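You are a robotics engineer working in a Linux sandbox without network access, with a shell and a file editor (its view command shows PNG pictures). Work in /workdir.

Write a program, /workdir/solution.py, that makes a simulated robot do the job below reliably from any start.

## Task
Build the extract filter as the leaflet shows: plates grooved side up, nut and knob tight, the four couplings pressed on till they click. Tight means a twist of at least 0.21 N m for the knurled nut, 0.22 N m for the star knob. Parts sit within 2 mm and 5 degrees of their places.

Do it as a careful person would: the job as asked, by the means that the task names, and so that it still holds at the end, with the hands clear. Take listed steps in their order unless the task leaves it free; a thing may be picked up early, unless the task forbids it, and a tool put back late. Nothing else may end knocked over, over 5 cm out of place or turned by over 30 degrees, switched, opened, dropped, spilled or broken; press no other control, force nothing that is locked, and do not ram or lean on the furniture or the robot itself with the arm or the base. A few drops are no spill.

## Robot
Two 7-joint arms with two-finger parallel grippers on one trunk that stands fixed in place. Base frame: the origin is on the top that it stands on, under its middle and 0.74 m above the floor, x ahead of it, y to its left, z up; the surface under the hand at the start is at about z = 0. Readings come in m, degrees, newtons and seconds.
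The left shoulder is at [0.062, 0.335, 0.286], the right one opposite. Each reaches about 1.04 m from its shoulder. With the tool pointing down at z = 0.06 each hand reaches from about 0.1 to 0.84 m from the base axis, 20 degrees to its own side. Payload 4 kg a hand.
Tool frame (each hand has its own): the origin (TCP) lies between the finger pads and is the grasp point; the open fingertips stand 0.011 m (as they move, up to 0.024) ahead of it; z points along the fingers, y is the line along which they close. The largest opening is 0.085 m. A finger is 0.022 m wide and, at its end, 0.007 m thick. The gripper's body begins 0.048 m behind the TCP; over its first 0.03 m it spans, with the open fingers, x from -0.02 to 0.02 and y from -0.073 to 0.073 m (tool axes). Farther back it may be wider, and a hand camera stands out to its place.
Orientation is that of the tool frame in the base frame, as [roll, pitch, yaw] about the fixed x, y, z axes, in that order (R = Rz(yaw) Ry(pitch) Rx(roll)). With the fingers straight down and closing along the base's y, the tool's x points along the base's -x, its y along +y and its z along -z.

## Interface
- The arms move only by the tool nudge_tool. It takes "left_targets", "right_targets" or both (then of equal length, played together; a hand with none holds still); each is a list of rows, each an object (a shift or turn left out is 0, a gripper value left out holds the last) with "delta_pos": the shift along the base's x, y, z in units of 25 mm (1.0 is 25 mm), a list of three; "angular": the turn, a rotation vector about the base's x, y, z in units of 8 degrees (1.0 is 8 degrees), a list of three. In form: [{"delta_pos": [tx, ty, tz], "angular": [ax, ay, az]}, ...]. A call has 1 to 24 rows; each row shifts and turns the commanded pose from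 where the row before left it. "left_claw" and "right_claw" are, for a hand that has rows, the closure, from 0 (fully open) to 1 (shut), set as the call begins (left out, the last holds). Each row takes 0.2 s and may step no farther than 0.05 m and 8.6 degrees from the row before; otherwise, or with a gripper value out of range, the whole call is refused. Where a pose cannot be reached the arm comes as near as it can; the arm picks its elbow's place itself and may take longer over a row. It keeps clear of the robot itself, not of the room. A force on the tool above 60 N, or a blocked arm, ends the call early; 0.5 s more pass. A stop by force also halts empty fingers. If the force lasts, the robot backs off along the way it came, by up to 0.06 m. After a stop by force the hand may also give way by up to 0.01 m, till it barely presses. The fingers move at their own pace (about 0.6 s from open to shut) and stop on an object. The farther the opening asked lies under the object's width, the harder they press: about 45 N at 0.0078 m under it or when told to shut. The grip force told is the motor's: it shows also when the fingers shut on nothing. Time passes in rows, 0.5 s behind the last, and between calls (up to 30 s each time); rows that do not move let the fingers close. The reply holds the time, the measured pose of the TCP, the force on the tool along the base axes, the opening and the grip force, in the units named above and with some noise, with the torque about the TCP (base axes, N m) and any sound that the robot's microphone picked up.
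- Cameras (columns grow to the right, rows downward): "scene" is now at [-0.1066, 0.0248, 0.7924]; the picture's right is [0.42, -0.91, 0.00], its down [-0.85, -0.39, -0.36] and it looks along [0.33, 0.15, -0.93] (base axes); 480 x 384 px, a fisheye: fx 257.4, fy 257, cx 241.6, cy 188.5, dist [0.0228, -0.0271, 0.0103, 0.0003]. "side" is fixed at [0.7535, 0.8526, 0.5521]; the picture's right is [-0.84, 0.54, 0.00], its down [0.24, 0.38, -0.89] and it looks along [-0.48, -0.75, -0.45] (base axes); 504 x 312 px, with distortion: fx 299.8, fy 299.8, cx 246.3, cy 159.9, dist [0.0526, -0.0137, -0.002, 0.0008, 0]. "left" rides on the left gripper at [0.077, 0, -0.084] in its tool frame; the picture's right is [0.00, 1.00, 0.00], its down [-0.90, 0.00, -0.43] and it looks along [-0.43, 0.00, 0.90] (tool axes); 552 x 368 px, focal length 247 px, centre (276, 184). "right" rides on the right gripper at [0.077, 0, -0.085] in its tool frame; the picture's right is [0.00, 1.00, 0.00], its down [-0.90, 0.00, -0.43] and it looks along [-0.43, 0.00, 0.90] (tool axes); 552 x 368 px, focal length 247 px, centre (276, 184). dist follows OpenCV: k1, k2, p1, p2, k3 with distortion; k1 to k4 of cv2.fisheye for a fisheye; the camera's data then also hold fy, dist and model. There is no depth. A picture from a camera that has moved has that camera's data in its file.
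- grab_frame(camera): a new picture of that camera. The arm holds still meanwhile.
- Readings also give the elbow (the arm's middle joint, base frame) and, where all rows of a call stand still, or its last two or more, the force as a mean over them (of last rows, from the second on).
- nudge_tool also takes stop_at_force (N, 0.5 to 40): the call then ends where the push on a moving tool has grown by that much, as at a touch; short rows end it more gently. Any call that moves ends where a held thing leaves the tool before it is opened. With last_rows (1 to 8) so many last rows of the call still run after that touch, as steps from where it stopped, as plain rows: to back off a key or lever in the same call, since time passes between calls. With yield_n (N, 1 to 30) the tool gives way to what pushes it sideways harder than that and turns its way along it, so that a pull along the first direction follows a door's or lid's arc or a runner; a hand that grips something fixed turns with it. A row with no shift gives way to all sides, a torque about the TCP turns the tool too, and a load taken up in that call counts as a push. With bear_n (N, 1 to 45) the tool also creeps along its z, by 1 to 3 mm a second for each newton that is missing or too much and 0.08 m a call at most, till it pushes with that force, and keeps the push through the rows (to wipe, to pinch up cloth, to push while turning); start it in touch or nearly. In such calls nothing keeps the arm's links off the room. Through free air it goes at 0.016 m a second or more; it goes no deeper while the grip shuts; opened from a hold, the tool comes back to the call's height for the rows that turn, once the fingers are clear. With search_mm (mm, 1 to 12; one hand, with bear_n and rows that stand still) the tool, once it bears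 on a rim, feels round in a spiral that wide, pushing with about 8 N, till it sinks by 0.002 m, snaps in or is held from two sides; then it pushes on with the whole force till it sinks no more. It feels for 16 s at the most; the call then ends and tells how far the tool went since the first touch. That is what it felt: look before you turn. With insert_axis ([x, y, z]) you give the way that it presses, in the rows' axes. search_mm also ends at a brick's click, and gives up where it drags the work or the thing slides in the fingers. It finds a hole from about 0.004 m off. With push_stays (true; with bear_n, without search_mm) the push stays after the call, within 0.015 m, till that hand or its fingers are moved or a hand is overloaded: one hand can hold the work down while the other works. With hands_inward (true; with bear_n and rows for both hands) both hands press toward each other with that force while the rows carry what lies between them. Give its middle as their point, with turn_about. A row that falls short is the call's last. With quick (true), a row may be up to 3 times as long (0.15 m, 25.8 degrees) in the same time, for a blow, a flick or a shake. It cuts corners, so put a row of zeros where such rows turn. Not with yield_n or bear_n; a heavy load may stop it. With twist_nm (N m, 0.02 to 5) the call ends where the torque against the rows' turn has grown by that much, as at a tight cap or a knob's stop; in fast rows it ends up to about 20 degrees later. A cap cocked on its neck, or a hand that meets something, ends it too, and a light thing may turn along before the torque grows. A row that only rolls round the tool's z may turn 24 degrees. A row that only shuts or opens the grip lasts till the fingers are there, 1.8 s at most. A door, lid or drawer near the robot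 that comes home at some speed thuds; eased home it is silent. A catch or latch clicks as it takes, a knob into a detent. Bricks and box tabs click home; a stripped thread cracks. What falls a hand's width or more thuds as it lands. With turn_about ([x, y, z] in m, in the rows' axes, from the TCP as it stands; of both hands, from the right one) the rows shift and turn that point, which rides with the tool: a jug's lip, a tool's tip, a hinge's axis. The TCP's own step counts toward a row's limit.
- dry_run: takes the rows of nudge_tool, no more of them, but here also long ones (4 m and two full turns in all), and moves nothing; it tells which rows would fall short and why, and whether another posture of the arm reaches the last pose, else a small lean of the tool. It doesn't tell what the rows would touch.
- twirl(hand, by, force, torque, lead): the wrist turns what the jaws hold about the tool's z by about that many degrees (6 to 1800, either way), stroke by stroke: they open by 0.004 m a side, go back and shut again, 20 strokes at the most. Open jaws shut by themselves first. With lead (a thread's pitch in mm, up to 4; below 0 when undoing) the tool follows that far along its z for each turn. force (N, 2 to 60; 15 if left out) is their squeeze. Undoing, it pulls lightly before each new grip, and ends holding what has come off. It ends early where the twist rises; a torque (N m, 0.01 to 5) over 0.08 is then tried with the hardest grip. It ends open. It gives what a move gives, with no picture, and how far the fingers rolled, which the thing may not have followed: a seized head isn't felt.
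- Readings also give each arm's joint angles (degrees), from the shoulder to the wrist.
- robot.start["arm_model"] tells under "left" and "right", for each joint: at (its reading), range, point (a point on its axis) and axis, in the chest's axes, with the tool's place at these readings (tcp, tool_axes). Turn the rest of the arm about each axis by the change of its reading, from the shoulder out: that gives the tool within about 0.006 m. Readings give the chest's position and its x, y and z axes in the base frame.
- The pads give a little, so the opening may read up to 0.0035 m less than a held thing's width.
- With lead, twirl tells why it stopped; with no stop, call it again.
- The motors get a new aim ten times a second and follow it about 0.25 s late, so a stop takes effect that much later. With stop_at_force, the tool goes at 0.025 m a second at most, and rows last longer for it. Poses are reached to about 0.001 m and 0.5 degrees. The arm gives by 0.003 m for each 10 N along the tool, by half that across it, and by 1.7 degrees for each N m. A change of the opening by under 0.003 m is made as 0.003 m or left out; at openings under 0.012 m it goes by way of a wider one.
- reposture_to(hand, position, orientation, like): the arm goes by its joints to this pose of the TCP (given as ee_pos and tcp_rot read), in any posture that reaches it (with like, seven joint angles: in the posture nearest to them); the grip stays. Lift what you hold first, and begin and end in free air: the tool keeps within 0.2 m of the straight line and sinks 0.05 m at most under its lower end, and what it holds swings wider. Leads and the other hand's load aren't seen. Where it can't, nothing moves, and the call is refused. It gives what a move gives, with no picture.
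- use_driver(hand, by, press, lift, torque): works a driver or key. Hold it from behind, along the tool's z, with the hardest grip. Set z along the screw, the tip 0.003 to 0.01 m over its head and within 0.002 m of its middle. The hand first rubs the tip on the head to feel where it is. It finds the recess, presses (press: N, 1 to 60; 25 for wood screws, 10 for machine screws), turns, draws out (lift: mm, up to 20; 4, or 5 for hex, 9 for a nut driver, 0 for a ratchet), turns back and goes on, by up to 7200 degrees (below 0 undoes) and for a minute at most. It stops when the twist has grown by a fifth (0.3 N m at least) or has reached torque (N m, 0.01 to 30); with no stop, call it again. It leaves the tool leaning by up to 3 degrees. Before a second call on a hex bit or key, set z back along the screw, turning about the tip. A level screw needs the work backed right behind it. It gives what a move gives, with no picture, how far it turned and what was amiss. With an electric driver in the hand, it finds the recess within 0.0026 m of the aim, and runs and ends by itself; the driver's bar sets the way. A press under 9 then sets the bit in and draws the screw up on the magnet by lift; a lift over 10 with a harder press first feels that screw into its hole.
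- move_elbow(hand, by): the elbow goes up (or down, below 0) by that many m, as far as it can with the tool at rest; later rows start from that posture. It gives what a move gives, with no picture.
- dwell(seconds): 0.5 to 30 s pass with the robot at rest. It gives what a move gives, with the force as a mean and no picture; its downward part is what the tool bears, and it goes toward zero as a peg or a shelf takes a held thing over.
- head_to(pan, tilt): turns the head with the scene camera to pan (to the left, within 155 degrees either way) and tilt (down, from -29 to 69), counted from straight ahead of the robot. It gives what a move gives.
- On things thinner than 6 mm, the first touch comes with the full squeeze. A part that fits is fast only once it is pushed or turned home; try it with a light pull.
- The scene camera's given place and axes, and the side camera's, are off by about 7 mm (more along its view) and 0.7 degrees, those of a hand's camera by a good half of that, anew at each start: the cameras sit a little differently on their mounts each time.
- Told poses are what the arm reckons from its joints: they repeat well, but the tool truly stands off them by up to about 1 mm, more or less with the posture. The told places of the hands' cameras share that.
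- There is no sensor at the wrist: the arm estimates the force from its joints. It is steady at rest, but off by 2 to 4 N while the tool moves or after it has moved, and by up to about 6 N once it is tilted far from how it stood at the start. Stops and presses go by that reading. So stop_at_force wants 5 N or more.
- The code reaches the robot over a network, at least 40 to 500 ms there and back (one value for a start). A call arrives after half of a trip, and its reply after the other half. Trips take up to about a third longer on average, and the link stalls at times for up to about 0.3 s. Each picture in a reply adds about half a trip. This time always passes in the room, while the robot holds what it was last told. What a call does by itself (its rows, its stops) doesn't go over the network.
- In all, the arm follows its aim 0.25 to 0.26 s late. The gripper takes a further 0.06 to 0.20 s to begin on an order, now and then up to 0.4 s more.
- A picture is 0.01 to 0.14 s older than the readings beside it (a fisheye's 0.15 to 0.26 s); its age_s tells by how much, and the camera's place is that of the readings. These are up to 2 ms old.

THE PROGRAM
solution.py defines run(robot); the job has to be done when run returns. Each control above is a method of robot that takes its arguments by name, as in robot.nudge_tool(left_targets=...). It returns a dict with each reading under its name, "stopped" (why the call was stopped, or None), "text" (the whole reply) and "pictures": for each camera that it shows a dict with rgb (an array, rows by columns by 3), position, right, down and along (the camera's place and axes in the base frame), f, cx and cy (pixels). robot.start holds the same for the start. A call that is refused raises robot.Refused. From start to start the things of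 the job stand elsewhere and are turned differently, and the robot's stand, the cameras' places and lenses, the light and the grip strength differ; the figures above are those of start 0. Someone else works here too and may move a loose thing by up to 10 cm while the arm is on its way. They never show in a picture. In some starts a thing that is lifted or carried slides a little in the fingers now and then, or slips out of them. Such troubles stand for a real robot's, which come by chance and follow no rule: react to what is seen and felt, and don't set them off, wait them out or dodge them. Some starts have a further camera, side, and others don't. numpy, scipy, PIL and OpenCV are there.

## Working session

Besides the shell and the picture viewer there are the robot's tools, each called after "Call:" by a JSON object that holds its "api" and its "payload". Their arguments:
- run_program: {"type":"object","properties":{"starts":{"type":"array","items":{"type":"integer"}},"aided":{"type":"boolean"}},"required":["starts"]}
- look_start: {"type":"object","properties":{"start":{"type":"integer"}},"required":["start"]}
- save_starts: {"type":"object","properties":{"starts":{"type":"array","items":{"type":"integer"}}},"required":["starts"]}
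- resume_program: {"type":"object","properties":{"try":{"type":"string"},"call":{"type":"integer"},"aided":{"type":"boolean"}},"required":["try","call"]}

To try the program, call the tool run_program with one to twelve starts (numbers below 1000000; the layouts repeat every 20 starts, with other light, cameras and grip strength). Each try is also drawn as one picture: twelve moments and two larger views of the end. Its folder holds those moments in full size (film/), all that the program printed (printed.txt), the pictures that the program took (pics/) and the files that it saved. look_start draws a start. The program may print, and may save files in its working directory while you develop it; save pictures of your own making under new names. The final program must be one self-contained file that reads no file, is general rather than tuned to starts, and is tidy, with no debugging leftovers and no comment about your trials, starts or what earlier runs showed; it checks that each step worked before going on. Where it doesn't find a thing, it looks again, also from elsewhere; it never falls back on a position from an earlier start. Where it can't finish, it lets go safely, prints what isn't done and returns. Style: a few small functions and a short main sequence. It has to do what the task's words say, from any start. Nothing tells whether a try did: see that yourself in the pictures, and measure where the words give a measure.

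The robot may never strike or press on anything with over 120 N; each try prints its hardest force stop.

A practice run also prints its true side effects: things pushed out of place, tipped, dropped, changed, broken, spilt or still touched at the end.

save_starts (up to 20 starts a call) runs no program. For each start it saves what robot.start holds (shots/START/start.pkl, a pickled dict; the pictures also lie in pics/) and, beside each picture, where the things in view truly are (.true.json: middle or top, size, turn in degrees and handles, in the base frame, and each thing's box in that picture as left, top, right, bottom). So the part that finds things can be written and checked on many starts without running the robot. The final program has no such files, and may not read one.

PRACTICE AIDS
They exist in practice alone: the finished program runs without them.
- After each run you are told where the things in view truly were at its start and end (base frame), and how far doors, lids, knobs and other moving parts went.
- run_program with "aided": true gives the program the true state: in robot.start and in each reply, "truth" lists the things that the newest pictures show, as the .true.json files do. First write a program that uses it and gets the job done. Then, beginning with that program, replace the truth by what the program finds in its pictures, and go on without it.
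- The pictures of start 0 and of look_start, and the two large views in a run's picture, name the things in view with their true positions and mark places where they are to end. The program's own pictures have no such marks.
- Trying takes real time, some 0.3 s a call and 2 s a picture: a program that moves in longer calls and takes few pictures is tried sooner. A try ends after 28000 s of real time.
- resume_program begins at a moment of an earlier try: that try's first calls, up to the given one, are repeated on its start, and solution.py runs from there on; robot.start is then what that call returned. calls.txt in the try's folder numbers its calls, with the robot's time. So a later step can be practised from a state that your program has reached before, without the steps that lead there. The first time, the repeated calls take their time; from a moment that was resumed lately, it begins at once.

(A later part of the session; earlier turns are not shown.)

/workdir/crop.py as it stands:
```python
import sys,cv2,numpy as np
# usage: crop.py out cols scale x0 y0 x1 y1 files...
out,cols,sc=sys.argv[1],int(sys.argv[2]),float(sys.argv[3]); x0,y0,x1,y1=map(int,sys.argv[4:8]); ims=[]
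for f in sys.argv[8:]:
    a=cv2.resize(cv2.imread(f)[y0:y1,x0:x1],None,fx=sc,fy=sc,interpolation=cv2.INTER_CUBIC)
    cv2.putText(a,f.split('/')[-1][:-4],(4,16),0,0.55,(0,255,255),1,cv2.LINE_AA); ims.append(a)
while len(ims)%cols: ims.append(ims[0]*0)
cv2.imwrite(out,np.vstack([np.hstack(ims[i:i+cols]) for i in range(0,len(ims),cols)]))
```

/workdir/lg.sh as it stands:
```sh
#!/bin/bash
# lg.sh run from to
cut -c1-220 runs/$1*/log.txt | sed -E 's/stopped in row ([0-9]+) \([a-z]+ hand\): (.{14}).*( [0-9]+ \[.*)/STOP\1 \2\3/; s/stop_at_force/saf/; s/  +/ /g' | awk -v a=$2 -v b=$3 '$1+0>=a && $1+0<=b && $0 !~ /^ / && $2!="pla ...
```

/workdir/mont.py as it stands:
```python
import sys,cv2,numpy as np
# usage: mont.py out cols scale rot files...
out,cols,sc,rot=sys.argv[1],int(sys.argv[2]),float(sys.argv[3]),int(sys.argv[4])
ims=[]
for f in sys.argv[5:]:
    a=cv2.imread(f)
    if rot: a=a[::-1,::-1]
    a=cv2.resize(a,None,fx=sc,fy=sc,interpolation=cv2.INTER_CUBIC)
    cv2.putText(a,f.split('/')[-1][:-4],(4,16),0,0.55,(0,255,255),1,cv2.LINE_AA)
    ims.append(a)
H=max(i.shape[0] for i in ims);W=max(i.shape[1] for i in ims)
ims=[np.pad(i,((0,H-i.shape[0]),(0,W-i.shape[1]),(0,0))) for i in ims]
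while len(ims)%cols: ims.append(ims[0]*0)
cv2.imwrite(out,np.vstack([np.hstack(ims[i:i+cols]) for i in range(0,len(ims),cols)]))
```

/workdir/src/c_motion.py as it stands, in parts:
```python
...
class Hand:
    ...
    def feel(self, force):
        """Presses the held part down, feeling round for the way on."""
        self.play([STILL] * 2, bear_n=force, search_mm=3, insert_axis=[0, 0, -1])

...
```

```bash
cd /workdir; ./lg.sh 021_start2 340 350 | cut -c1-150; ./lg.sh 021_start2 400 413 | cut -c1-150; grep -h 'held thing' runs/021_start*/log.txt | cut -c1-200; grep -l 'held thing' runs/021_start*/log.txt; grep -n gather -A20 runs/021_start2/log.txt | grep -v play | grep -E 'gather|pad|disc' | cut -c1-80; echo; ./lg.sh 021_start6 474 488 | cut -c1-150;  ./lg.sh 021_start6 520 555 | cut -c1-150
```

```text
340 play l 682.4 [0.2476 0.4364 0.1027] yaw -109 tilt -40 F [0.9, 1.7, -1.0] op 0.0572 foot [0.2461 0.4324 0.0842] 1 []
341 play l 685.5 [0.4413 0.2846 0.104 ] yaw -110 tilt -40 F [-0.1, 1.4, 0.9] op 0.0572 foot [0.4399 0.2806 0.0855] 8 []
342 play l 687.4 [0.4419 0.2833 0.059 ] yaw -110 tilt -40 F [1.5, 1.6, -1.1] op 0.0572 foot [0.4405 0.2793 0.0405] 2 []
342 travel [ -4.3 49.1 20.3 102.3 -46.8 71.2 -15.9] [-17. 48. 0. 102. -35. 62. -27.]
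343 play l 690.1 [0.441 0.2841 0.0219] yaw -110 tilt -40 F [1.7, 0.9, -1.1] op 0.0572 foot [0.4395 0.2802 0.0034] STOP1 the force on t 1 ['saf']
344 play l 691.4 [0.441 0.284 0.0218] yaw -110 tilt -40 F [1.6, 0.6, -1.9] op 0.0704 1 ['left_claw']
345 play l 692.7 [0.4405 0.2843 0.0822] yaw -110 tilt -39 F [1.6, 1.2, -0.4] op 0.0704 2 []
345 taking 10.4 left filter pad [0.4395 0.2802 0. ] yaw 59 tilt 49
347 play l 700.2 [0.4446 0.2866 0.0911] yaw 59 tilt 49 F [1.3, -0.3, 0.9] op 0.0704 30 []
348 play l 701.2 [0.4433 0.287 0.0927] yaw 60 tilt 49 F [1.9, 1.8, -0.9] op 0.0704 1 []
348 travel [-34.3 56.6 -27.8 89.3 -13.5 73.1 138.5] [-18. 53. 0. 89. -31. 81. 155.]
349 play l 702.3 [0.4432 0.2873 0.0915] yaw 60 tilt 49 F [0.7, 1.8, -0.5] op 0.0764 1 ['left_claw']
350 fit take filter pad [0.4402 0.2812 0. ] shift mm [0.7 1.1 0. ] match 1.00
400 play l 800.6 [0.4406 0.2836 0.0586] yaw -99 tilt -40 F [-1.0, 1.3, 0.4] op 0.0568 foot [0.4399 0.2793 0.0403] 1 []
400 travel [ -3.3 48.1 25. 108.6 -55.1 69.5 -14.6] [-20. 46. 0. 108. -42. 57. -27.]
401 play l 803.3 [0.4409 0.2844 0.022 ] yaw -99 tilt -40 F [1.4, 2.4, -0.1] op 0.0568 foot [0.4402 0.2802 0.0037] STOP1 the force on t 1 ['saf']
402 play l 804.4 [0.4409 0.2842 0.0219] yaw -99 tilt -40 F [1.5, 2.3, -0.7] op 0.0704 1 ['left_claw']
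403 play l 805.5 [0.4404 0.2846 0.082 ] yaw -99 tilt -39 F [1.5, 0.8, -0.7] op 0.0704 2 []
403 taking 10.5 left filter pad [0.4402 0.2802 0. ] yaw 59 tilt 49
405 play l 813.1 [0.4445 0.2867 0.0911] yaw 59 tilt 49 F [0.3, 0.0, -1.4] op 0.0704 30 []
406 play l 814.0 [0.4445 0.2866 0.0918] yaw 59 tilt 50 F [0.5, -0.1, -0.7] op 0.0704 1 []
406 travel [-30.8 55.8 -21.9 88.5 -17.6 75.1 142.5] [-18. 53. 0. 89. -31. 81. 155.]
407 play l 815.1 [0.4444 0.2865 0.0917] yaw 59 tilt 50 F [0.5, -0.1, -0.7] op 0.0764 1 ['left_claw']
408 fit take filter pad [0.4405 0.2812 0. ] shift mm [0.3 1.1 0. ] match 1.00
409 play l 817.8 [0.4444 0.2881 0.052 ] yaw 59 tilt 49 F [0.4, 0.3, -1.4] op 0.0764 1 ['saf']
410 play l 819.8 [0.4437 0.2882 0.0227] yaw 59 tilt 49 F [0.9, 1.4, 0.0] op 0.0764 1 ['saf']
411 fit take filter pad [0.4403 0.2811 0. ] shift mm [-0.2 -0.2 0. ] match 1.00
412 play l 821.5 [0.4454 0.2888 0.0257] yaw 59 tilt 49 F [2.0, 1.3, 4.5] op 0.0484 1 ['left_claw']
412 !!! Setback: the filter pad is not in the fingers
413 play l 825.4 [0.4446 0.2884 0.1031] yaw 60 tilt 49 F [1.1, 1.2, -1.0] op 0.0484 2 ['saf']
358 play l 723.7 [0.2956 0.0118 0.2566] yaw -122 tilt 48 F [1.4, 0.7, 2.0] op 0.0472 foot [0.2974 0.0206 0.2331] stopped in row 24 (left hand): the held thing left the tool; thud 49 []
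484 play r 1080.4 [ 0.3357 -0.3857  0.0784] yaw -240 tilt -34 F [0.4, -0.8, -0.1] op 0.0248 foot [ 0.3335 -0.3819  0.0406] stopped in row 1 (right hand): the held thing left the tool;  1 []
runs/021_start2/log.txt
runs/021_start6/log.txt
27:25 gather 
28-   filter pad [0.2448 0.4303 0.017 ] 0 1.00 
29-   filter pad [0.3251 0.3873 0.017 ] 0 1.00 
30-   filter pad [0.2457 0.3423 0.017 ] 0 1.00 
31-   filter pad [0.3262 0.2991 0.017 ] 0 1.00 
35-   pressure disc [ 0.3859 -0.3775  0.    ] 0 1.00 
40-   filter pad [0.2462 0.2539 0.017 ] 0 1.00 
90:64 gather 
91-   filter pad [0.2461 0.4335 0.017 ] 0 1.00 
92-   filter pad [0.3263 0.3903 0.017 ] 0 1.00 
93-   filter pad [0.2467 0.3456 0.017 ] 0 1.00 
94-   filter pad [0.327  0.3025 0.017 ] 0 1.00 
98-   pressure disc [ 0.3853 -0.3779  0.    ] 0 1.00 
103-   filter pad [0.2475 0.2571 0.017 ] 0 1.00 
222:160 gather 
224-   filter pad [0.3258 0.3905 0.017 ] 0 1.00 
225-   filter pad [0.3265 0.3028 0.017 ] 0 1.00 
228-   pressure disc [ 0.3852 -0.378   0.    ] 0 1.00 
231-   filter pad [0.2456 0.4339 0.017 ] 0 1.00 
232-   filter pad [0.2464 0.3461 0.017 ] 0 1.00 
535:386 gather 
536-   filter pad [0.2468 0.3455 0.017 ] 0 1.00 
539-   pressure disc [ 0.3854 -0.3782  0.    ] 0 1.00 
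549-386 taking 5.7 right filter pad [0.2468 0.3455 0.017 ] yaw -39 tilt 49
550-386 taking 22.2 left filter pad [0.2468 0.3455 0.017 ] yaw -190 tilt -40
629:449 gather 
630-   pressure disc [0.4272 0.2841 0.    ] 0 1.00 
640-   filter pad [ 0.3882 -0.3765  0.    ] 0 1.00
643-449 taking 7.7 right filter pad [ 0.3882 -0.3765  0.    ] yaw 70 tilt 49
648-454 fit take filter pad [ 0.3857 -0.3792  0.    ] shift mm [-2.5 -2.7  0. ] 
777:543 gather 
778-   pressure disc [0.4298 0.2839 0.    ] 0 1.00 
789-543 !!! Setback: no filter pad is to be seen
828:579 gather 
829-   pressure disc [0.4275 0.2844 0.    ] 0 1.00 
840-579 !!! Setback: no filter pad is to be seen
867:603 gather 
868-   pressure disc [ 0.4298  0.2843 -0.    ] 0 1.00 
879-603 !!! Setback: no filter pad is to be seen
918:639 gather 
919-   pressure disc [0.4276 0.2843 0.    ] 0 1.00 
930-639 !!! Setback: no filter pad is to be seen
931-639 !!! Not fitted: filter pad, pressure disc, knurled nut, bell, sealing wa

474 play r 1065.8 [ 0.335 -0.3844 0.3304] yaw -239 tilt -35 F [0.5, -0.8, -0.9] op 0.0335 2 []
475 reposture r 1069.4 [ 0.335 -0.3843 0.307 ] yaw -240 tilt -35 F [-0.6, 0.0, -0.1] op 0.0335 [-29.2 18.1 1.3 95.5 -17.2 97.5 -27. ]
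476 play r 1071.2 [ 0.3349 -0.385 0.1072] yaw -240 tilt -35 F [0.4, 0.9, -0.5] op 0.0335 5 []
476 travel [-29. 36.3 1.5 111. -19.1 65.5 -16.6] [-30. 36. -0. 111. -19. 65. -17.]
477 play r 1072.5 [ 0.3351 -0.3851 0.1073] yaw -240 tilt -34 F [0.3, 0.8, -0.2] op 0.0528 1 ['right_claw']
478 fit take star knob [ 0.3339 -0.3822 -0. ] shift mm [ 1.1 -1.4 0. ] match 0.75
479 play r 1075.0 [ 0.336 -0.3857 0.0676] yaw -240 tilt -35 F [0.1, -1.0, 0.2] op 0.0528 1 ['saf']
480 play r 1076.8 [ 0.3361 -0.3862 0.0373] yaw -240 tilt -35 F [0.2, 1.3, 0.9] op 0.0528 1 ['saf']
481 fit take star knob [ 0.3346 -0.3825 -0.0014] shift mm [ 0.7 -0.3 -1.4] match 0.42
482 play r 1078.4 [ 0.3359 -0.3861 0.0378] yaw -240 tilt -34 F [0.3, 1.3, 0.8] op 0.0356 1 ['right_claw']
483 play r 1079.2 [ 0.3359 -0.3859 0.0779] yaw -240 tilt -34 F [0.6, -0.2, 0.1] op 0.0256 foot [ 0.3337 -0.3822 0.0401] 1 []
483 taking 1.0 right star knob [ 0.32 -0.36 0. ] yaw -80 tilt 0
483 taking 1.0 right star knob [ 0.32 -0.36 0. ] yaw -160 tilt 0
483 taking 2.1 right star knob [ 0.32 -0.4 0. ] yaw -160 tilt 0
483 taking 2.1 right star knob [ 0.32 -0.4 0. ] yaw -160 tilt 0
483 taking 12.5 right star knob [ 0.4 -0.4 0. ] yaw 70 tilt 0
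483 taking 12.5 right star knob [ 0.4 -0.4 0. ] yaw -80 tilt 0
483 taking 12.5 right star knob [ 0.4 -0.4 0. ] yaw -160 tilt 0
483 taking 12.5 right star knob [ 0.4 -0.4 0. ] yaw -80 tilt 0
483 taking -5.2 right star knob [ 0.28 -0.36 0. ] yaw -80 tilt 0
483 taking -5.2 right star knob [ 0.28 -0.36 0. ] yaw -160 tilt 0
483 taking 12.8 right star knob [ 0.44 -0.36 0. ] yaw -180 tilt 0
483 taking 12.8 right star knob [ 0.44 -0.36 0. ] yaw -180 tilt 0
483 taking 12.8 right star knob [ 0.44 -0.36 0. ] yaw -160 tilt 0
483 taking 12.8 right star knob [ 0.44 -0.36 0. ] yaw -180 tilt 0
483 taking -13.7 right star knob [ 0.24 -0.4 0. ] yaw -240 tilt 0
483 taking -13.7 right star knob [ 0.24 -0.4 0. ] yaw -240 tilt 0
483 taking -17.8 right star knob [ 0.24 -0.36 0. ] yaw -180 tilt 0
483 taking -17.8 right star knob [ 0.24 -0.36 0. ] yaw -180 tilt 0
483 taking 12.8 right star knob [ 0.44 -0.32 0. ] yaw -180 tilt 0
483 taking 12.8 right star knob [ 0.44 -0.32 0. ] yaw -180 tilt 0
483 taking 12.8 right star knob [ 0.44 -0.32 0. ] yaw -180 tilt 0
483 taking 12.8 right star knob [ 0.44 -0.32 0. ] yaw -180 tilt 0
483 taking 9.4 left star knob [ 0.36 -0.24 0. ] yaw 10 tilt 0
483 taking 9.4 left star knob [ 0.36 -0.24 0. ] yaw 20 tilt 0
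483 taking 9.4 left star knob [ 0.36 -0.24 0. ] yaw -140 tilt 0
483 taking 10.0 left star knob [ 0.28 -0.24 0. ] yaw -180 tilt 0
483 taking 10.0 left star knob [ 0.28 -0.24 0. ] yaw 20 tilt 0
483 taking 10.0 left star knob [ 0.28 -0.24 0. ] yaw -160 tilt 0
484 play r 1080.4 [ 0.3357 -0.3857 0.0784] yaw -240 tilt -34 F [0.4, -0.8, -0.1] op 0.0248 foot [ 0.3335 -0.3819 0.0406] STOP1 the held thing 1 []
486 play r 1088.5 [ 0.4381 -0.3555 0.0926] yaw -60 tilt -35 F [1.1, -2.5, 0.0] op 0.0248 foot [ 0.4404 -0.3595 0.0548] 34 []
487 play r 1089.3 [ 0.4375 -0.3577 0.0772] yaw -60 tilt -34 F [2.1, -1.2, 0.3] op 0.0248 foot [ 0.4396 -0.3615 0.0394] 1 []
487 travel [ 12.8 35. -14. 130.7 78.4 43.7 23.3] [ 24. 34. -0. 131. 75. 36. 26.]
487 !!! Setback: the star knob is not in the fingers
488 play l 1090.6 [0.3402 0.5594 0.3993] yaw 89 tilt 12 F [-0.1, -2.3, -0.2] op 0.0852 1 ['left_claw']
520 play r 1138.5 [ 0.2592 -0.1998 0.3803] yaw -90 tilt 11 F [2.1, -0.9, 1.8] op 0.0852 6 []
521 play r 1139.4 [ 0.2613 -0.2 0.3802] yaw -89 tilt 11 F [-0.3, -0.5, 0.6] op 0.0852 1 []
521 travel [ -6.9 -14.5 -17.2 105.5 -15.9 86.5 80.9] [ 18. -14. -0. 106. -11. 84. 73.]
523 play r 1142.8 [ 0.3602 -0.0216 0.381 ] yaw -90 tilt 12 F [0.1, -0.5, -0.2] op 0.0852 9 []
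524 play r 1144.4 [ 0.3594 -0.0189 0.3793] yaw -89 tilt 11 F [0.9, -0.6, -0.1] op 0.0852 1 []
524 travel [ 13.6 12.8 -33.2 82.1 -1.4 78.7 45. ] [39. 10. -0. 83. -9. 79. 52.]
525 gather 
525 taking 6.8 right star knob [ 0.3629 -0.3491 -0. ] yaw -160 tilt 0
526 play r 1149.0 [ 0.3624 -0.3494 0.2407] yaw -160 tilt 0 F [0.5, -0.1, 0.4] op 0.0852 13 []
527 play r 1150.5 [ 0.3625 -0.3488 0.1044] yaw -160 tilt 0 F [0.7, -0.6, 1.5] op 0.0852 4 []
527 travel [ -8.8 19.8 -6.3 129. 4.2 31.6 19.1] [ -4. 19. -0. 129. 0. 31. 24.]
528 play r 1151.7 [ 0.363 -0.3484 0.1049] yaw -160 tilt 0 F [1.0, -0.8, 0.4] op 0.0532 1 ['right_claw']
529 fit take star knob [ 0.3614 -0.3498 -0. ] shift mm [-1.5 -0.7 0. ] match 0.46
530 play r 1154.4 [ 0.3613 -0.3496 0.0658] yaw -160 tilt 0 F [0.0, 0.3, 0.6] op 0.0532 1 ['saf']
531 play r 1156.2 [ 0.3617 -0.3498 0.0355] yaw -159 tilt 0 F [0.4, -0.4, 1.3] op 0.0532 1 ['saf']
532 fit take star knob [ 0.3621 -0.3493 -0.0006] shift mm [ 0.7 0.5 -0.6] match 0.44
533 play r 1157.7 [ 0.3617 -0.3497 0.0355] yaw -159 tilt 0 F [0.5, -0.2, 1.9] op 0.04 1 ['right_claw']
534 play r 1158.6 [ 0.3614 -0.35 0.076 ] yaw -159 tilt 0 F [2.0, -0.7, -0.8] op 0.04 foot [ 0.3611 -0.3501 0.0405] 1 []
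535 play r 1160.4 [ 0.3615 -0.35 0.2858] yaw -159 tilt 0 F [0.5, 0.3, -0.5] op 0.04 foot [ 0.3612 -0.3501 0.2503] 5 []
536 play r 1164.2 [0.2905 0.0104 0.2853] yaw -100 tilt 0 F [1.5, -0.6, -0.1] op 0.04 foot [0.2904 0.0104 0.2498] 12 []
537 play r 1166.0 [0.2883 0.011 0.235 ] yaw -100 tilt 0 F [0.2, -0.5, 0.4] op 0.04 foot [0.2883 0.0107 0.1995] 2 []
537 travel [ 30.6 21.8 -35. 97.9 13.8 64.7 10.1] [56. 18. -0. 99. -0. 63. 24.]
538 fit line_up star knob [0.2878 0.0117 0.1989] shift mm [-0.5 1. -0.6] match 0.23
539 play r 1167.0 [0.289 0.0115 0.2266] yaw -99 tilt 0 F [1.4, -0.1, 1.3] op 0.04 foot [0.289 0.0112 0.1911] 1 []
540 play r 1168.3 [0.2897 0.0111 0.2147] yaw -99 tilt 0 F [0.1, -1.1, 6.8] op 0.04 foot [0.2897 0.0108 0.1792] 1 ['saf']
541 play r 1169.2 [0.2897 0.0112 0.2147] yaw -99 tilt 0 F [-0.1, -2.2, 10.3] op 0.04 foot [0.2898 0.0109 0.1792] 1 ['saf']
542 twirl 250.0 the grip shut on nothing [0.2909, 0.0109, 0.2113] thud
543 play r 1196.7 [0.2912 0.0111 0.2143] yaw -169 tilt 0 F [1.4, -0.4, 0.8] op 0.0 1 ['saf']
544 twirl 0.0 the jaws are shut, and hold nothing [0.2911, 0.011, 0.2142] 
545 play r 1199.8 [0.2911 0.011 0.2142] yaw -169 tilt 0 F [1.4, -0.4, 0.8] op 0.0 1 ['saf']
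546 twirl 0.0 the jaws are shut, and hold nothing [0.2911, 0.011, 0.2142] 
547 play r 1202.8 [0.2911 0.011 0.2142] yaw -169 tilt 0 F [1.4, -0.4, 0.8] op 0.0 1 ['saf']
548 twirl 0.0 the jaws are shut, and hold nothing [0.2911, 0.011, 0.2142] 
549 play r 1205.8 [0.2911 0.011 0.2142] yaw -169 tilt 0 F [1.5, -0.5, 0.8] op 0.0 1 ['saf']
550 twirl 0.0 the jaws are shut, and hold nothing [0.2911, 0.011, 0.2142] 
551 play r 1208.8 [0.2911 0.011 0.2142] yaw -169 tilt 0 F [1.5, -0.4, 0.7] op 0.0 1 ['saf']
552 twirl 0.0 the jaws are shut, and hold nothing [0.2911, 0.011, 0.2142] 
553 play r 1211.8 [0.2911 0.011 0.2142] yaw -169 tilt 0 F [1.5, -0.4, 0.7] op 0.0 1 ['saf']
554 play r 1212.9 [0.291 0.0109 0.2942] yaw -169 tilt 0 F [1.2, 0.5, 0.8] op 0.0 2 []
554 !!! Setback: the star knob did not get tight
555 play l 1213.7 [0.3404 0.5598 0.4002] yaw -269 tilt 12 F [-2.7, -1.6, 0.5] op 0.0852 1 ['left_claw']
```

```bash
cd /workdir; for s in 0 1 2 3 4 5 6 7 8 9; do echo -n "$s: "; grep 'fit line_up' runs/021_start$s/log.txt | sed -E 's/.*line_up ([a-z]+) ?([a-z]*) .*shift mm \[ *(.*)\] match (.*)/\1 \3 \4/' | awk '{printf "%s%.1f/%.1f(%s) ", substr($1,1,2), sqrt($2^2+$3^2), $4, substr($5,2,2)}'; echo; done; echo; grep -h 'fit take' runs/021_start*/log.txt | awk '$NF<0.6' | sed -E 's/\[[^]]*\] shift mm//' | tr '\n' ';' | cut -c1-3000
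```

```text
0: gr1.7/0.1(.8) fi0.9/-0.0(.5) or2.1/0.3(.9) fi1.0/0.1(.4) gr0.4/0.0(.8) fi0.8/-0.0(.5) or1.4/0.2(.8) fi1.5/0.1(.5) gr0.7/0.1(.8) fi1.9/0.2(.4) pr0.6/0.1(.6) kn1.6/1.0(.5) be1.9/-0.2(.7) se1.4/-0.1(.7) st0.4/-0.1(.4) ga0.6/-0.1(.6) dr1.6/-0.2(.0) re0.1/0.3(.0) re0.3/-0.3(.0) bl0.4/-0.2(.4) bl0.4/0.1(.8) 
1: gr1.4/0.2(.8) fi0.6/0.1(.6) or1.1/0.1(.8) fi1.2/0.0(.5) gr0.9/0.1(.8) fi1.1/-0.0(.6) or1.6/0.2(.8) fi0.9/0.0(.6) 
2: gr1.1/0.2(.8) fi0.8/0.1(.5) or0.7/0.1(.9) fi0.3/-0.0(.5) gr0.6/0.0(.7) fi0.7/-0.1(.5) or1.0/0.2(.8) fi0.7/0.0(.5) gr0.7/0.0(.8) 
3: gr1.1/0.1(.7) fi0.9/0.1(.6) or1.0/0.1(.9) fi1.5/0.2(.6) gr0.6/0.1(.8) fi0.9/0.1(.7) or0.6/0.0(.2) fi1.1/-0.2(.5) gr1.0/0.1(.8) fi1.6/-0.2(.5) 
4: gr1.4/0.1(.8) fi1.2/-0.1(.5) or0.9/0.1(.8) fi1.3/-0.0(.5) gr1.1/0.0(.7) fi0.2/0.0(.4) or1.4/0.1(.9) fi0.9/-0.2(.6) gr1.3/0.0(.8) fi1.2/-0.1(.6) pr1.8/-0.3(.5) kn0.6/0.5(.3) be1.7/0.0(.7) 
5: gr0.5/-0.0(.7) fi0.6/0.0(.6) or1.0/-0.0(.9) fi0.8/0.1(.6) gr0.8/0.1(.7) fi0.4/-0.0(.6) or0.7/0.1(.9) fi0.4/-0.0(.6) gr0.8/0.0(.8) fi0.4/0.0(.6) 
6: gr1.6/0.3(.8) fi0.6/0.1(.6) or3.6/0.7(.9) fi0.6/0.1(.6) gr0.4/0.1(.8) fi0.1/0.0(.6) or0.6/0.1(.9) fi0.2/-0.0(.6) gr2.0/-0.3(.8) fi0.4/0.1(.7) pr0.4/0.1(.7) kn0.8/0.1(.7) be0.9/-0.1(.7) se0.4/-0.0(.8) st1.1/-0.6(.2) st0.3/-0.2(.2) st1.4/0.5(.5) 
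7: gr1.3/0.0(.8) fi0.5/-0.1(.5) or1.2/0.1(.8) fi0.8/0.1(.5) gr2.8/0.4(.8) fi0.6/0.1(.5) or0.6/0.1(.9) fi0.7/0.1(.5) 
8: gr0.2/0.0(.7) fi1.7/0.2(.5) or1.1/0.1(.6) fi1.8/0.2(.5) gr0.9/-0.0(.8) fi1.8/0.2(.5) or0.4/-0.1(.8) fi0.9/-0.0(.5) gr1.3/0.2(.8) fi0.7/0.1(.5) pr0.4/0.0(.7) kn1.5/1.1(.3) be0.4/0.1(.7) se0.3/0.1(.8) st0.3/-0.1(.4) ga1.0/0.1(.6) dr1.7/-0.3(.0) re0.2/0.0(.9) bl0.3/-0.0(.5) 
9: gr1.3/0.1(.8) fi0.4/0.1(.5) or1.5/0.2(.8) fi0.8/0.1(.5) gr0.4/0.1(.8) fi0.5/0.1(.5) or1.1/0.1(.8) fi0.3/-0.0(.5) gr0.4/0.1(.8) fi0.3/-0.0(.5) pr1.1/0.1(.6) kn0.4/0.2(.4) be1.2/0.2(.7) se0.8/0.0(.8) st0.4/-0.2(.3) ga0.9/0.0(.6) 

122 fit take orange plate  [0. 0. 0.] match 0.00;337 fit take filter pad  [ 0.1 -0.4  1.2] match 0.46;395 fit take filter pad  [-0.6 -0.5  1.8] match 0.33;331 fit take pressure disc  [0.2 3.7 0. ] match 0.00;373 fit take pressure disc  [-1.3  2.1  0. ] match 0.33;403 fit take pressure disc  [0.2 3.  0. ] match 0.31;445 fit take pressure disc  [-1.   2.3  0. ] match 0.00;475 fit take pressure disc  [0.1 2.9 0. ] match 0.25;481 fit take star knob  [ 0.7 -0.3 -1.4] match 0.42;529 fit take star knob  [-1.5 -0.7  0. ] match 0.46;532 fit take star knob  [ 0.7  0.5 -0.6] match 0.44;589 fit take star knob  [ 1.6 -2.3  0. ] match 0.44;592 fit take star knob  [ 0.4  0.9 -0.6] match 0.58;659 fit take star knob  [-0.1 -0.9  0. ] match 0.44;714 fit take star knob  [ 2.3 -1.5  0. ] match 0.56;717 fit take star knob  [ 1.6 -0.2 -1.1] match 0.42;267 fit take filter pad  [-0.2 -0.3  1.5] match 0.38;492 fit take star knob  [ 0.5  0.8 -1.7] match 0.29;537 fit take star knob  [ 0.  -0.6 -0.1] match 0.31;664 fit take blue tail  [-0.4  0.1  1. ] match 0.54;411 fit take star knob  [ 0.1  0.7 -2.2] match 0.48;453 fit take gauge  [-0.1 -0.2  0.1] match 0.50;473 fit take drain cap  [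 0.2  0.6 -0.1] match 0.00;521 fit take drain cap  [ 0.4  0.4 -0.1] match 0.00;557 fit take drain cap  [ 0.2  0.7 -0.1] match 0.21;605 fit take drain cap  [-0.   0.7 -0.1] match 0.00;641 fit take drain cap  [ 0.4  0.4 -0.1] match 0.00;
```

```bash
cd /workdir; for s in 0 1 2 3 4 5 6 7 8 9; do echo -n "$s: "; grep -E 'search_mm' runs/021_start$s/log.txt | sed -E 's/^([0-9]+) play (.) .*foot \[.* ([0-9.]+) *\] (.*) 2 \[.*/\1\2 z\3 \4/; s/stopped in row . \([a-z]+ hand\): //' | cut -c1-45 | tr '\n' ';'; echo; done; ./lg.sh 021_start0 518 533 | cut -c1-170; ./lg.sh 021_start0 610 623 | cut -c1-170
```

```text
0: 464l z0.033  ;465l z0.0311 it sank and bears again, or is s;489r z0.0319 it sank and bears again, or i sn;530l z0.0362 it sank and bears again, or is ;531l z0.0352 it sank and bears again, or is ;598l z0.0358 it sank and bears again, or is ;599l z0.0276 it sank and bears again, or is s;621l z0.0331 it sank and bears again, or is ;622l z0.0327 it sank and bears again, or is ;675l z0.0306 it sank and bears again, or is s;
1: 283r z0.0877 it sank and bears again, or i ;
2: 513l z0.0952 it sank and bears again, or is ;515l z0.0953 it sank and bears again, or is ;
3: 112r z0.0463 it sank and bears again, or i ;157r z0.0597 it sank and bears again, or i ;
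4: 214l z0.0762 it sank and bears again, or is ;430r z0.1215 it sank and bears again, or i ;
5: 
6: 601l z0.1745 it sank and bears again, or is ;671l z0.1798  ;
7: 
8: 587l z0.0319 it sank and bears again, or is s;611r z0.0313 it sank and bears again, or i sn;652l z0.0354 it sank and bears again, or is ;653l z0.0321 it sank and bears again, or is s;677l z0.0315 it sank and bears again, or is s;
9: 346l z0.1217 it sank and bears again, or is ;463l z0.0319 it sank and bears again, or is s;
518 play l 1301.4 [ 0.3316 -0.1906 0.0257] yaw 45 tilt 49 F [0.2, 1.0, 3.0] op 0.0405 1 ['saf']
519 fit take red tail [ 0.312 -0.2106 0.0108] shift mm [ 0.4 0.2 -0.1] match 0.98
520 play l 1302.6 [ 0.3315 -0.1904 0.0256] yaw 45 tilt 49 F [0.3, 0.8, 3.3] op 0.0219 1 ['left_claw']
521 play l 1303.4 [ 0.3311 -0.1893 0.0657] yaw 45 tilt 49 F [-1.5, -1.7, 1.2] op 0.0219 foot [ 0.3111 -0.2095 0.051 ] 1 []
522 play l 1304.5 [ 0.3316 -0.1897 0.1408] yaw 45 tilt 49 F [0.2, -0.7, 2.4] op 0.0219 foot [ 0.3116 -0.2099 0.1261] 2 []
524 play l 1310.6 [0.2947 0.2484 0.1411] yaw -109 tilt -39 F [-0.3, -1.2, 2.8] op 0.0219 foot [0.2896 0.2347 0.1126] 25 []
525 play l 1311.5 [0.2938 0.2497 0.0924] yaw -109 tilt -39 F [0.5, -0.5, 3.2] op 0.0219 foot [0.2888 0.236 0.0639] 2 []
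525 travel [ 9.5 39.6 40.5 131.5 -52.4 68.8 4.3] [-19. 34. 0. 130. -40. 51. -15.]
526 fit line_up red tail [0.2888 0.2359 0.0642] shift mm [ 0.1 -0.1 0.3] match 1.00
527 play l 1312.3 [0.2946 0.2488 0.0838] yaw -109 tilt -40 F [0.2, 0.1, 2.9] op 0.0219 foot [0.2897 0.2348 0.0556] 1 []
528 play l 1313.2 [0.2944 0.2493 0.075 ] yaw -109 tilt -40 F [-0.3, -1.5, 3.9] op 0.0219 foot [0.2895 0.2353 0.0469] 1 ['saf']
529 play l 1315.1 [0.2932 0.2474 0.0685] yaw -110 tilt -40 F [-0.5, -2.9, 4.0] op 0.0219 foot [0.2883 0.2333 0.0404] STOP6 the force on t 6 ['saf']
530 play l 1322.8 [0.2933 0.249 0.0633] yaw -111 tilt -44 F [0.7, -2.4, 3.1] op 0.0219 foot [0.2884 0.233 0.0362] STOP2 it sank and be 2 ['bear_n', 'search_mm', 'insert_a
531 play l 1330.2 [0.2942 0.2492 0.0609] yaw -112 tilt -48 F [2.0, -1.8, 1.0] op 0.0219 foot [0.2882 0.2314 0.0352] STOP2 it sank and be 2 ['bear_n', 'search_mm', 'insert
531 !!! Setback: the red tail did not click
532 play l 1331.4 [0.294 0.2495 0.0647] yaw -112 tilt -48 F [-0.7, 1.4, 8.3] op 0.0219 foot [0.2882 0.2317 0.039 ] STOP1 the force on t 2 ['saf']
533 play l 1332.3 [0.2941 0.2494 0.1361] yaw -112 tilt -48 F [0.7, -0.8, 1.7] op 0.0219 foot [0.288 0.2316 0.1104] 2 []
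610 play l 1465.8 [0.4272 0.2776 0.0286] yaw -40 tilt -30 F [0.2, -1.4, 3.2] op 0.0219 1 ['left_claw']
611 play l 1466.6 [0.4266 0.2775 0.0682] yaw -40 tilt -30 F [0.0, -2.4, 2.3] op 0.0219 foot [0.4419 0.2645 0.0506] 1 []
612 play l 1467.3 [0.4272 0.2775 0.0986] yaw -40 tilt -30 F [-0.3, -0.7, 1.9] op 0.0219 foot [0.4425 0.2645 0.081 ] 1 []
615 play l 1480.6 [ 0.3054 -0.0117 0.0979] yaw 9 tilt 60 F [-1.7, -1.4, 1.5] op 0.0219 foot [ 0.288 -0.0147 0.0779] 58 []
616 play l 1481.4 [ 0.3068 -0.0121 0.0844] yaw 10 tilt 60 F [-0.7, 0.7, 3.1] op 0.0219 foot [ 0.2894 -0.0153 0.0644] 1 []
616 travel [ 22.8 65. -13.8 73.6 -25.3 90.1 147. ] [ 30. 64. 0. 74. -34. 94. 154.]
617 fit line_up blue tail [ 0.2897 -0.0151 0.0642] shift mm [ 0.3 0.3 -0.2] match 0.46
618 play l 1482.2 [ 0.306 -0.0109 0.0764] yaw 10 tilt 60 F [-0.6, 0.0, 2.1] op 0.0219 foot [ 0.2888 -0.0137 0.0563] 1 []
619 play l 1483.1 [ 0.3057 -0.0112 0.0662] yaw 10 tilt 60 F [-1.3, -0.4, 2.0] op 0.0219 foot [ 0.2885 -0.0139 0.0461] 1 ['saf']
620 play l 1485.2 [ 0.3064 -0.0123 0.0598] yaw 10 tilt 60 F [-1.7, -1.0, 3.4] op 0.0219 foot [ 0.2892 -0.015 0.0397] STOP6 the force on t 6 ['saf']
621 play l 1488.7 [ 0.3071 -0.0127 0.0519] yaw 8 tilt 64 F [-1.5, -0.6, 3.7] op 0.0219 foot [ 0.2884 -0.0154 0.0331] STOP2 it sank and be 2 ['bear_n', 'search_mm', 'inser
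622 play l 1497.1 [ 0.3077 -0.0127 0.051 ] yaw 7 tilt 66 F [-1.4, 0.8, 3.4] op 0.0219 foot [ 0.2885 -0.0152 0.0327] STOP2 it sank and be 2 ['bear_n', 'search_mm', 'insert
622 !!! Setback: the blue tail did not click
623 play l 1498.3 [ 0.3076 -0.0127 0.0514] yaw 7 tilt 65 F [0.0, 1.3, -1.2] op 0.0219 foot [ 0.2886 -0.0152 0.0329] STOP1 the force on t 2 ['saf']
```

```bash
cd /workdir; python3 crop.py tmp/m.png 4 2 196 90 356 260 runs/021_start3/fit_331.jpg runs/021_start3/fit_373.jpg runs/021_start9/fit_473.jpg runs/021_start9/fit_470.jpg runs/021_start6/fit_529.jpg runs/021_start6/fit_478.jpg runs/021_start8/fit_492.jpg runs/021_start8/fit_537.jpg; ./lg.sh 021_start8 486 492 | cut -c1-130; ./lg.sh 021_start8 531 541 | cut -c1-130; grep -h twirl runs/021_start{0,4,8,9}/log.txt | cut -c1-110
```

```text
486 play r 1177.8 [ 0.2416 -0.4102 0.257 ] yaw -180 tilt -39 F [-0.6, 1.4, -0.4] op 0.0338 26 []
487 play r 1179.5 [ 0.2423 -0.4094 0.1066] yaw -180 tilt -40 F [-0.5, 1.6, 1.7] op 0.0338 4 []
487 travel [-12.1 36.3 -0.2 117.1 8.5 66.3 5.6] [-12. 36. -0. 117. 8. 66. 6.]
488 play r 1180.7 [ 0.2423 -0.4095 0.1068] yaw -180 tilt -39 F [-0.7, 1.4, 1.7] op 0.0528 1 ['right_claw']
489 fit take star knob [ 0.2365 -0.41 -0. ] shift mm [ 1.3 -0.3 0. ] match 0.81
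490 play r 1183.5 [ 0.2431 -0.4098 0.0678] yaw -180 tilt -40 F [-1.3, 0.9, 1.1] op 0.0528 1 ['saf']
491 play r 1185.5 [ 0.2431 -0.4094 0.0362] yaw -180 tilt -39 F [-0.6, 1.8, 1.0] op 0.0528 1 ['saf']
492 fit take star knob [ 0.237 -0.4092 -0.0017] shift mm [ 0.5 0.8 -1.7] match 0.29
492 !!! Setback: the star knob has moved
531 play r 1253.2 [ 0.2403 -0.4087 0.2423] yaw -179 tilt -40 F [1.9, 0.9, -0.6] op 0.0847 16 []
532 play r 1254.8 [ 0.241 -0.4095 0.1065] yaw -180 tilt -40 F [-0.4, 1.0, -1.4] op 0.0847 4 []
532 travel [-16.6 36.7 -6.5 117.1 11.4 66.8 1.4] [-12. 36. -0. 117. 8. 66. 6.]
533 play r 1256.2 [ 0.2412 -0.4094 0.1067] yaw -180 tilt -40 F [-1.0, 0.5, -1.3] op 0.0528 1 ['right_claw']
534 fit take star knob [ 0.2369 -0.4098 -0. ] shift mm [ 2.3 -0.2 0. ] match 0.71
535 play r 1259.0 [ 0.2438 -0.4104 0.067 ] yaw -180 tilt -40 F [-0.6, 1.3, 2.3] op 0.0528 1 ['saf']
536 play r 1261.0 [ 0.2432 -0.41 0.0366] yaw -180 tilt -40 F [-0.6, 1.1, -1.2] op 0.0528 1 ['saf']
537 fit take star knob [ 0.237 -0.4104 -0.0001] shift mm [ 0. -0.6 -0.1] match 0.31
538 play r 1262.8 [ 0.2431 -0.4099 0.0368] yaw -180 tilt -40 F [-1.5, 0.3, -0.1] op 0.0376 1 ['right_claw']
539 play r 1263.8 [ 0.2435 -0.4104 0.0768] yaw -180 tilt -39 F [1.1, 1.4, -1.0] op 0.0376 foot [ 0.2375 -0.4106 0.04 ] 1 []
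539 taking 6.5 right star knob [ 0.36 -0.36 0. ] yaw -19 tilt 0
539 taking 6.5 right star knob [ 0.36 -0.36 0. ] yaw -80 tilt 0
539 taking 6.5 right star knob [ 0.36 -0.36 0. ] yaw -160 tilt 0
539 taking 12.8 right star knob [ 0.44 -0.36 0. ] yaw -160 tilt 0
539 taking 12.8 right star knob [ 0.44 -0.36 0. ] yaw -180 tilt 0
539 taking 12.8 right star knob [ 0.44 -0.36 0. ] yaw -180 tilt 0
539 taking 12.8 right star knob [ 0.44 -0.4 0. ] yaw -160 tilt 0
539 taking 12.8 right star knob [ 0.44 -0.4 0. ] yaw -160 tilt 0
539 taking 0.8 right star knob [ 0.32 -0.32 0. ] yaw 70 tilt 0
539 taking 0.8 right star knob [ 0.32 -0.32 0. ] yaw -160 tilt 0
539 taking 0.8 right star knob [ 0.32 -0.32 0. ] yaw -160 tilt 0
539 taking -5.2 right star knob [ 0.28 -0.36 0. ] yaw -160 tilt 0
539 taking -5.2 right star knob [ 0.28 -0.36 0. ] yaw 70 tilt 0
539 taking -5.2 right star knob [ 0.28 -0.36 0. ] yaw -160 tilt 0
539 taking -13.7 right star knob [ 0.24 -0.4 0. ] yaw -180 tilt 0
539 taking 7.8 left star knob [ 0.32 -0.28 0. ] yaw -180 tilt 0
539 taking 7.8 left star knob [ 0.32 -0.28 0. ] yaw -130 tilt 0
539 taking 7.8 left star knob [ 0.32 -0.28 0. ] yaw -9 tilt 0
539 taking 8.4 left star knob [ 0.24 -0.28 0. ] yaw -180 tilt 0
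539 taking 8.4 left star knob [ 0.24 -0.28 0. ] yaw -180 tilt 0
539 taking 8.4 left star knob [ 0.24 -0.28 0. ] yaw -180 tilt 0
539 taking 12.6 right star knob [ 0.4 -0.24 0. ] yaw -160 tilt 0
539 taking 12.6 right star knob [ 0.4 -0.24 0. ] yaw -160 tilt 0
539 taking 12.6 right star knob [ 0.4 -0.24 0. ] yaw -160 tilt 0
539 taking 9.4 left star knob [ 0.36 -0.24 0. ] yaw 10 tilt 0
539 taking 9.4 left star knob [ 0.36 -0.24 0. ] yaw -130 tilt 0
539 taking 9.4 left star knob [ 0.36 -0.24 0. ] yaw -180 tilt 0
540 play r 1265.4 [ 0.2439 -0.4094 0.0919] yaw -180 tilt -39 F [0.9, 0.2, -0.7] op 0.0376 foot [ 0.2378 -0.4096 0.0551] 1 []
541 play r 1268.0 [ 0.4457 -0.3999 0.0912] yaw -180 tilt -40 F [-0.8, -0.5, 0.8] op 0.0376 foot [ 0.4395 -0.3997 0.0544] 9 []
370 twirl 880.0 None [0.2904, 0.1098, 0.1461] 
372 twirl 720.0 None [0.2903, 0.1097, 0.1452] 
374 twirl 720.0 None [0.2903, 0.1093, 0.1435] 
376 twirl 71.0 the twist at the wrist rose to the torque asked for [0.2904, 0.1097, 0.1453] 
437 twirl 900.0 None [0.2905, 0.1095, 0.211] 
439 twirl 720.0 None [0.2903, 0.1098, 0.2111] 
441 twirl 508.0 the twist at the wrist rose to the torque asked for [0.2901, 0.1098, 0.2087] 
431 twirl 960.0 None [0.2906, 0.1102, 0.1452] 
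433 twirl 720.0 None [0.2905, 0.1103, 0.1433] 
435 twirl 720.0 None [0.29, 0.1102, 0.142] 
437 twirl 30.0 the twist at the wrist rose to the torque asked for [0.2901, 0.1107, 0.1432] 
435 twirl 1020.0 None [0.2901, 0.0103, 0.1457] 
437 twirl 720.0 None [0.2906, 0.0107, 0.1459] 
439 twirl 681.0 the twist at the wrist rose to the torque asked for [0.2901, 0.0103, 0.1429] 
562 twirl 950.0 None [0.2899, 0.01, 0.2117] 
564 twirl 780.0 None [0.2907, 0.0104, 0.2089] 
566 twirl 399.0 the twist at the wrist rose to the torque asked for [0.2894, 0.0099, 0.2073] 
347 twirl 990.0 None [0.29, 0.1104, 0.1442] 
349 twirl 720.0 None [0.29, 0.1094, 0.1443] 
351 twirl 682.0 the twist at the wrist rose to the torque asked for [0.2898, 0.1105, 0.1421] 
437 twirl 1030.0 None [0.2901, 0.1104, 0.2108] 
439 twirl 720.0 None [0.2899, 0.1098, 0.2095] 
441 twirl 398.0 the twist at the wrist rose to the torque asked for [0.2896, 0.11, 0.2081] 
```

View /workdir/tmp/m.png

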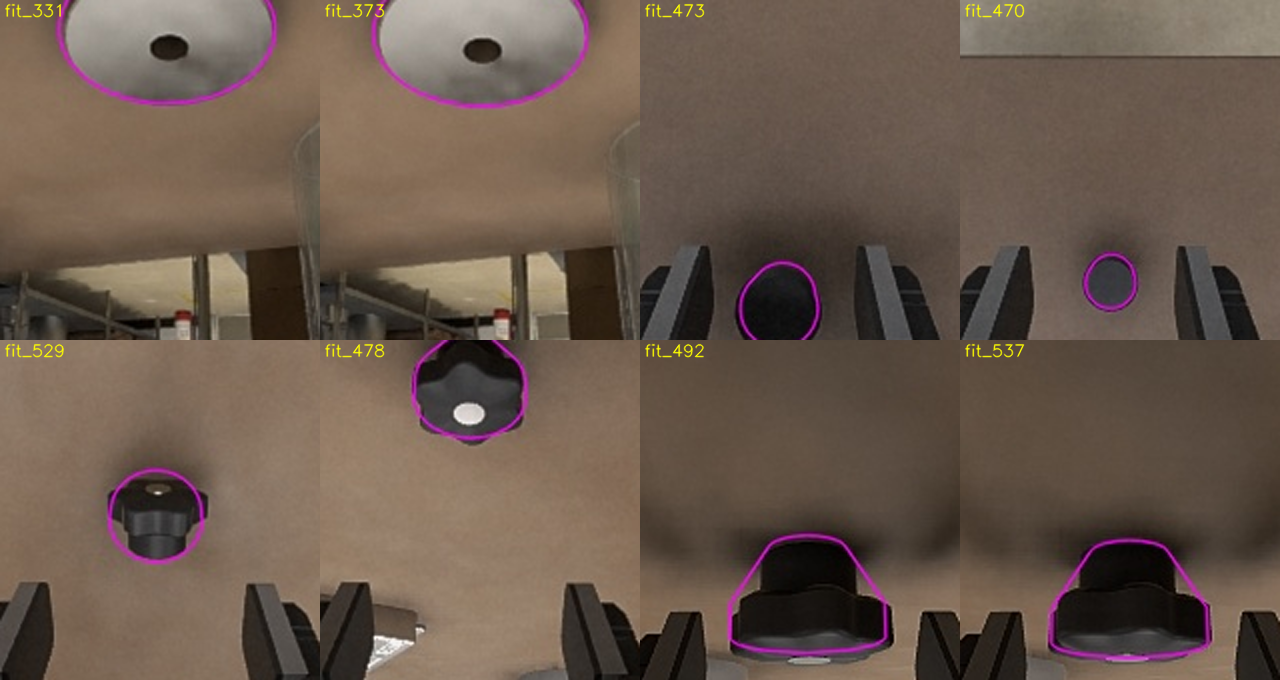

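```bash
cd /workdir
python3 mont.py tmp/m.png 5 0.55 0 shots/1?/pics/*scene.png; grep -h 'drain cap' -A3 runs/021_start8/log.txt | grep claw | tail -2 | cut -c1-120
```

```text
602 play r 1569.4 [0.1253 0.237  0.0351] yaw 0 tilt 30 F [-0.2, 0.6, 1.9] op 0.0217    1 ['right_claw']
```

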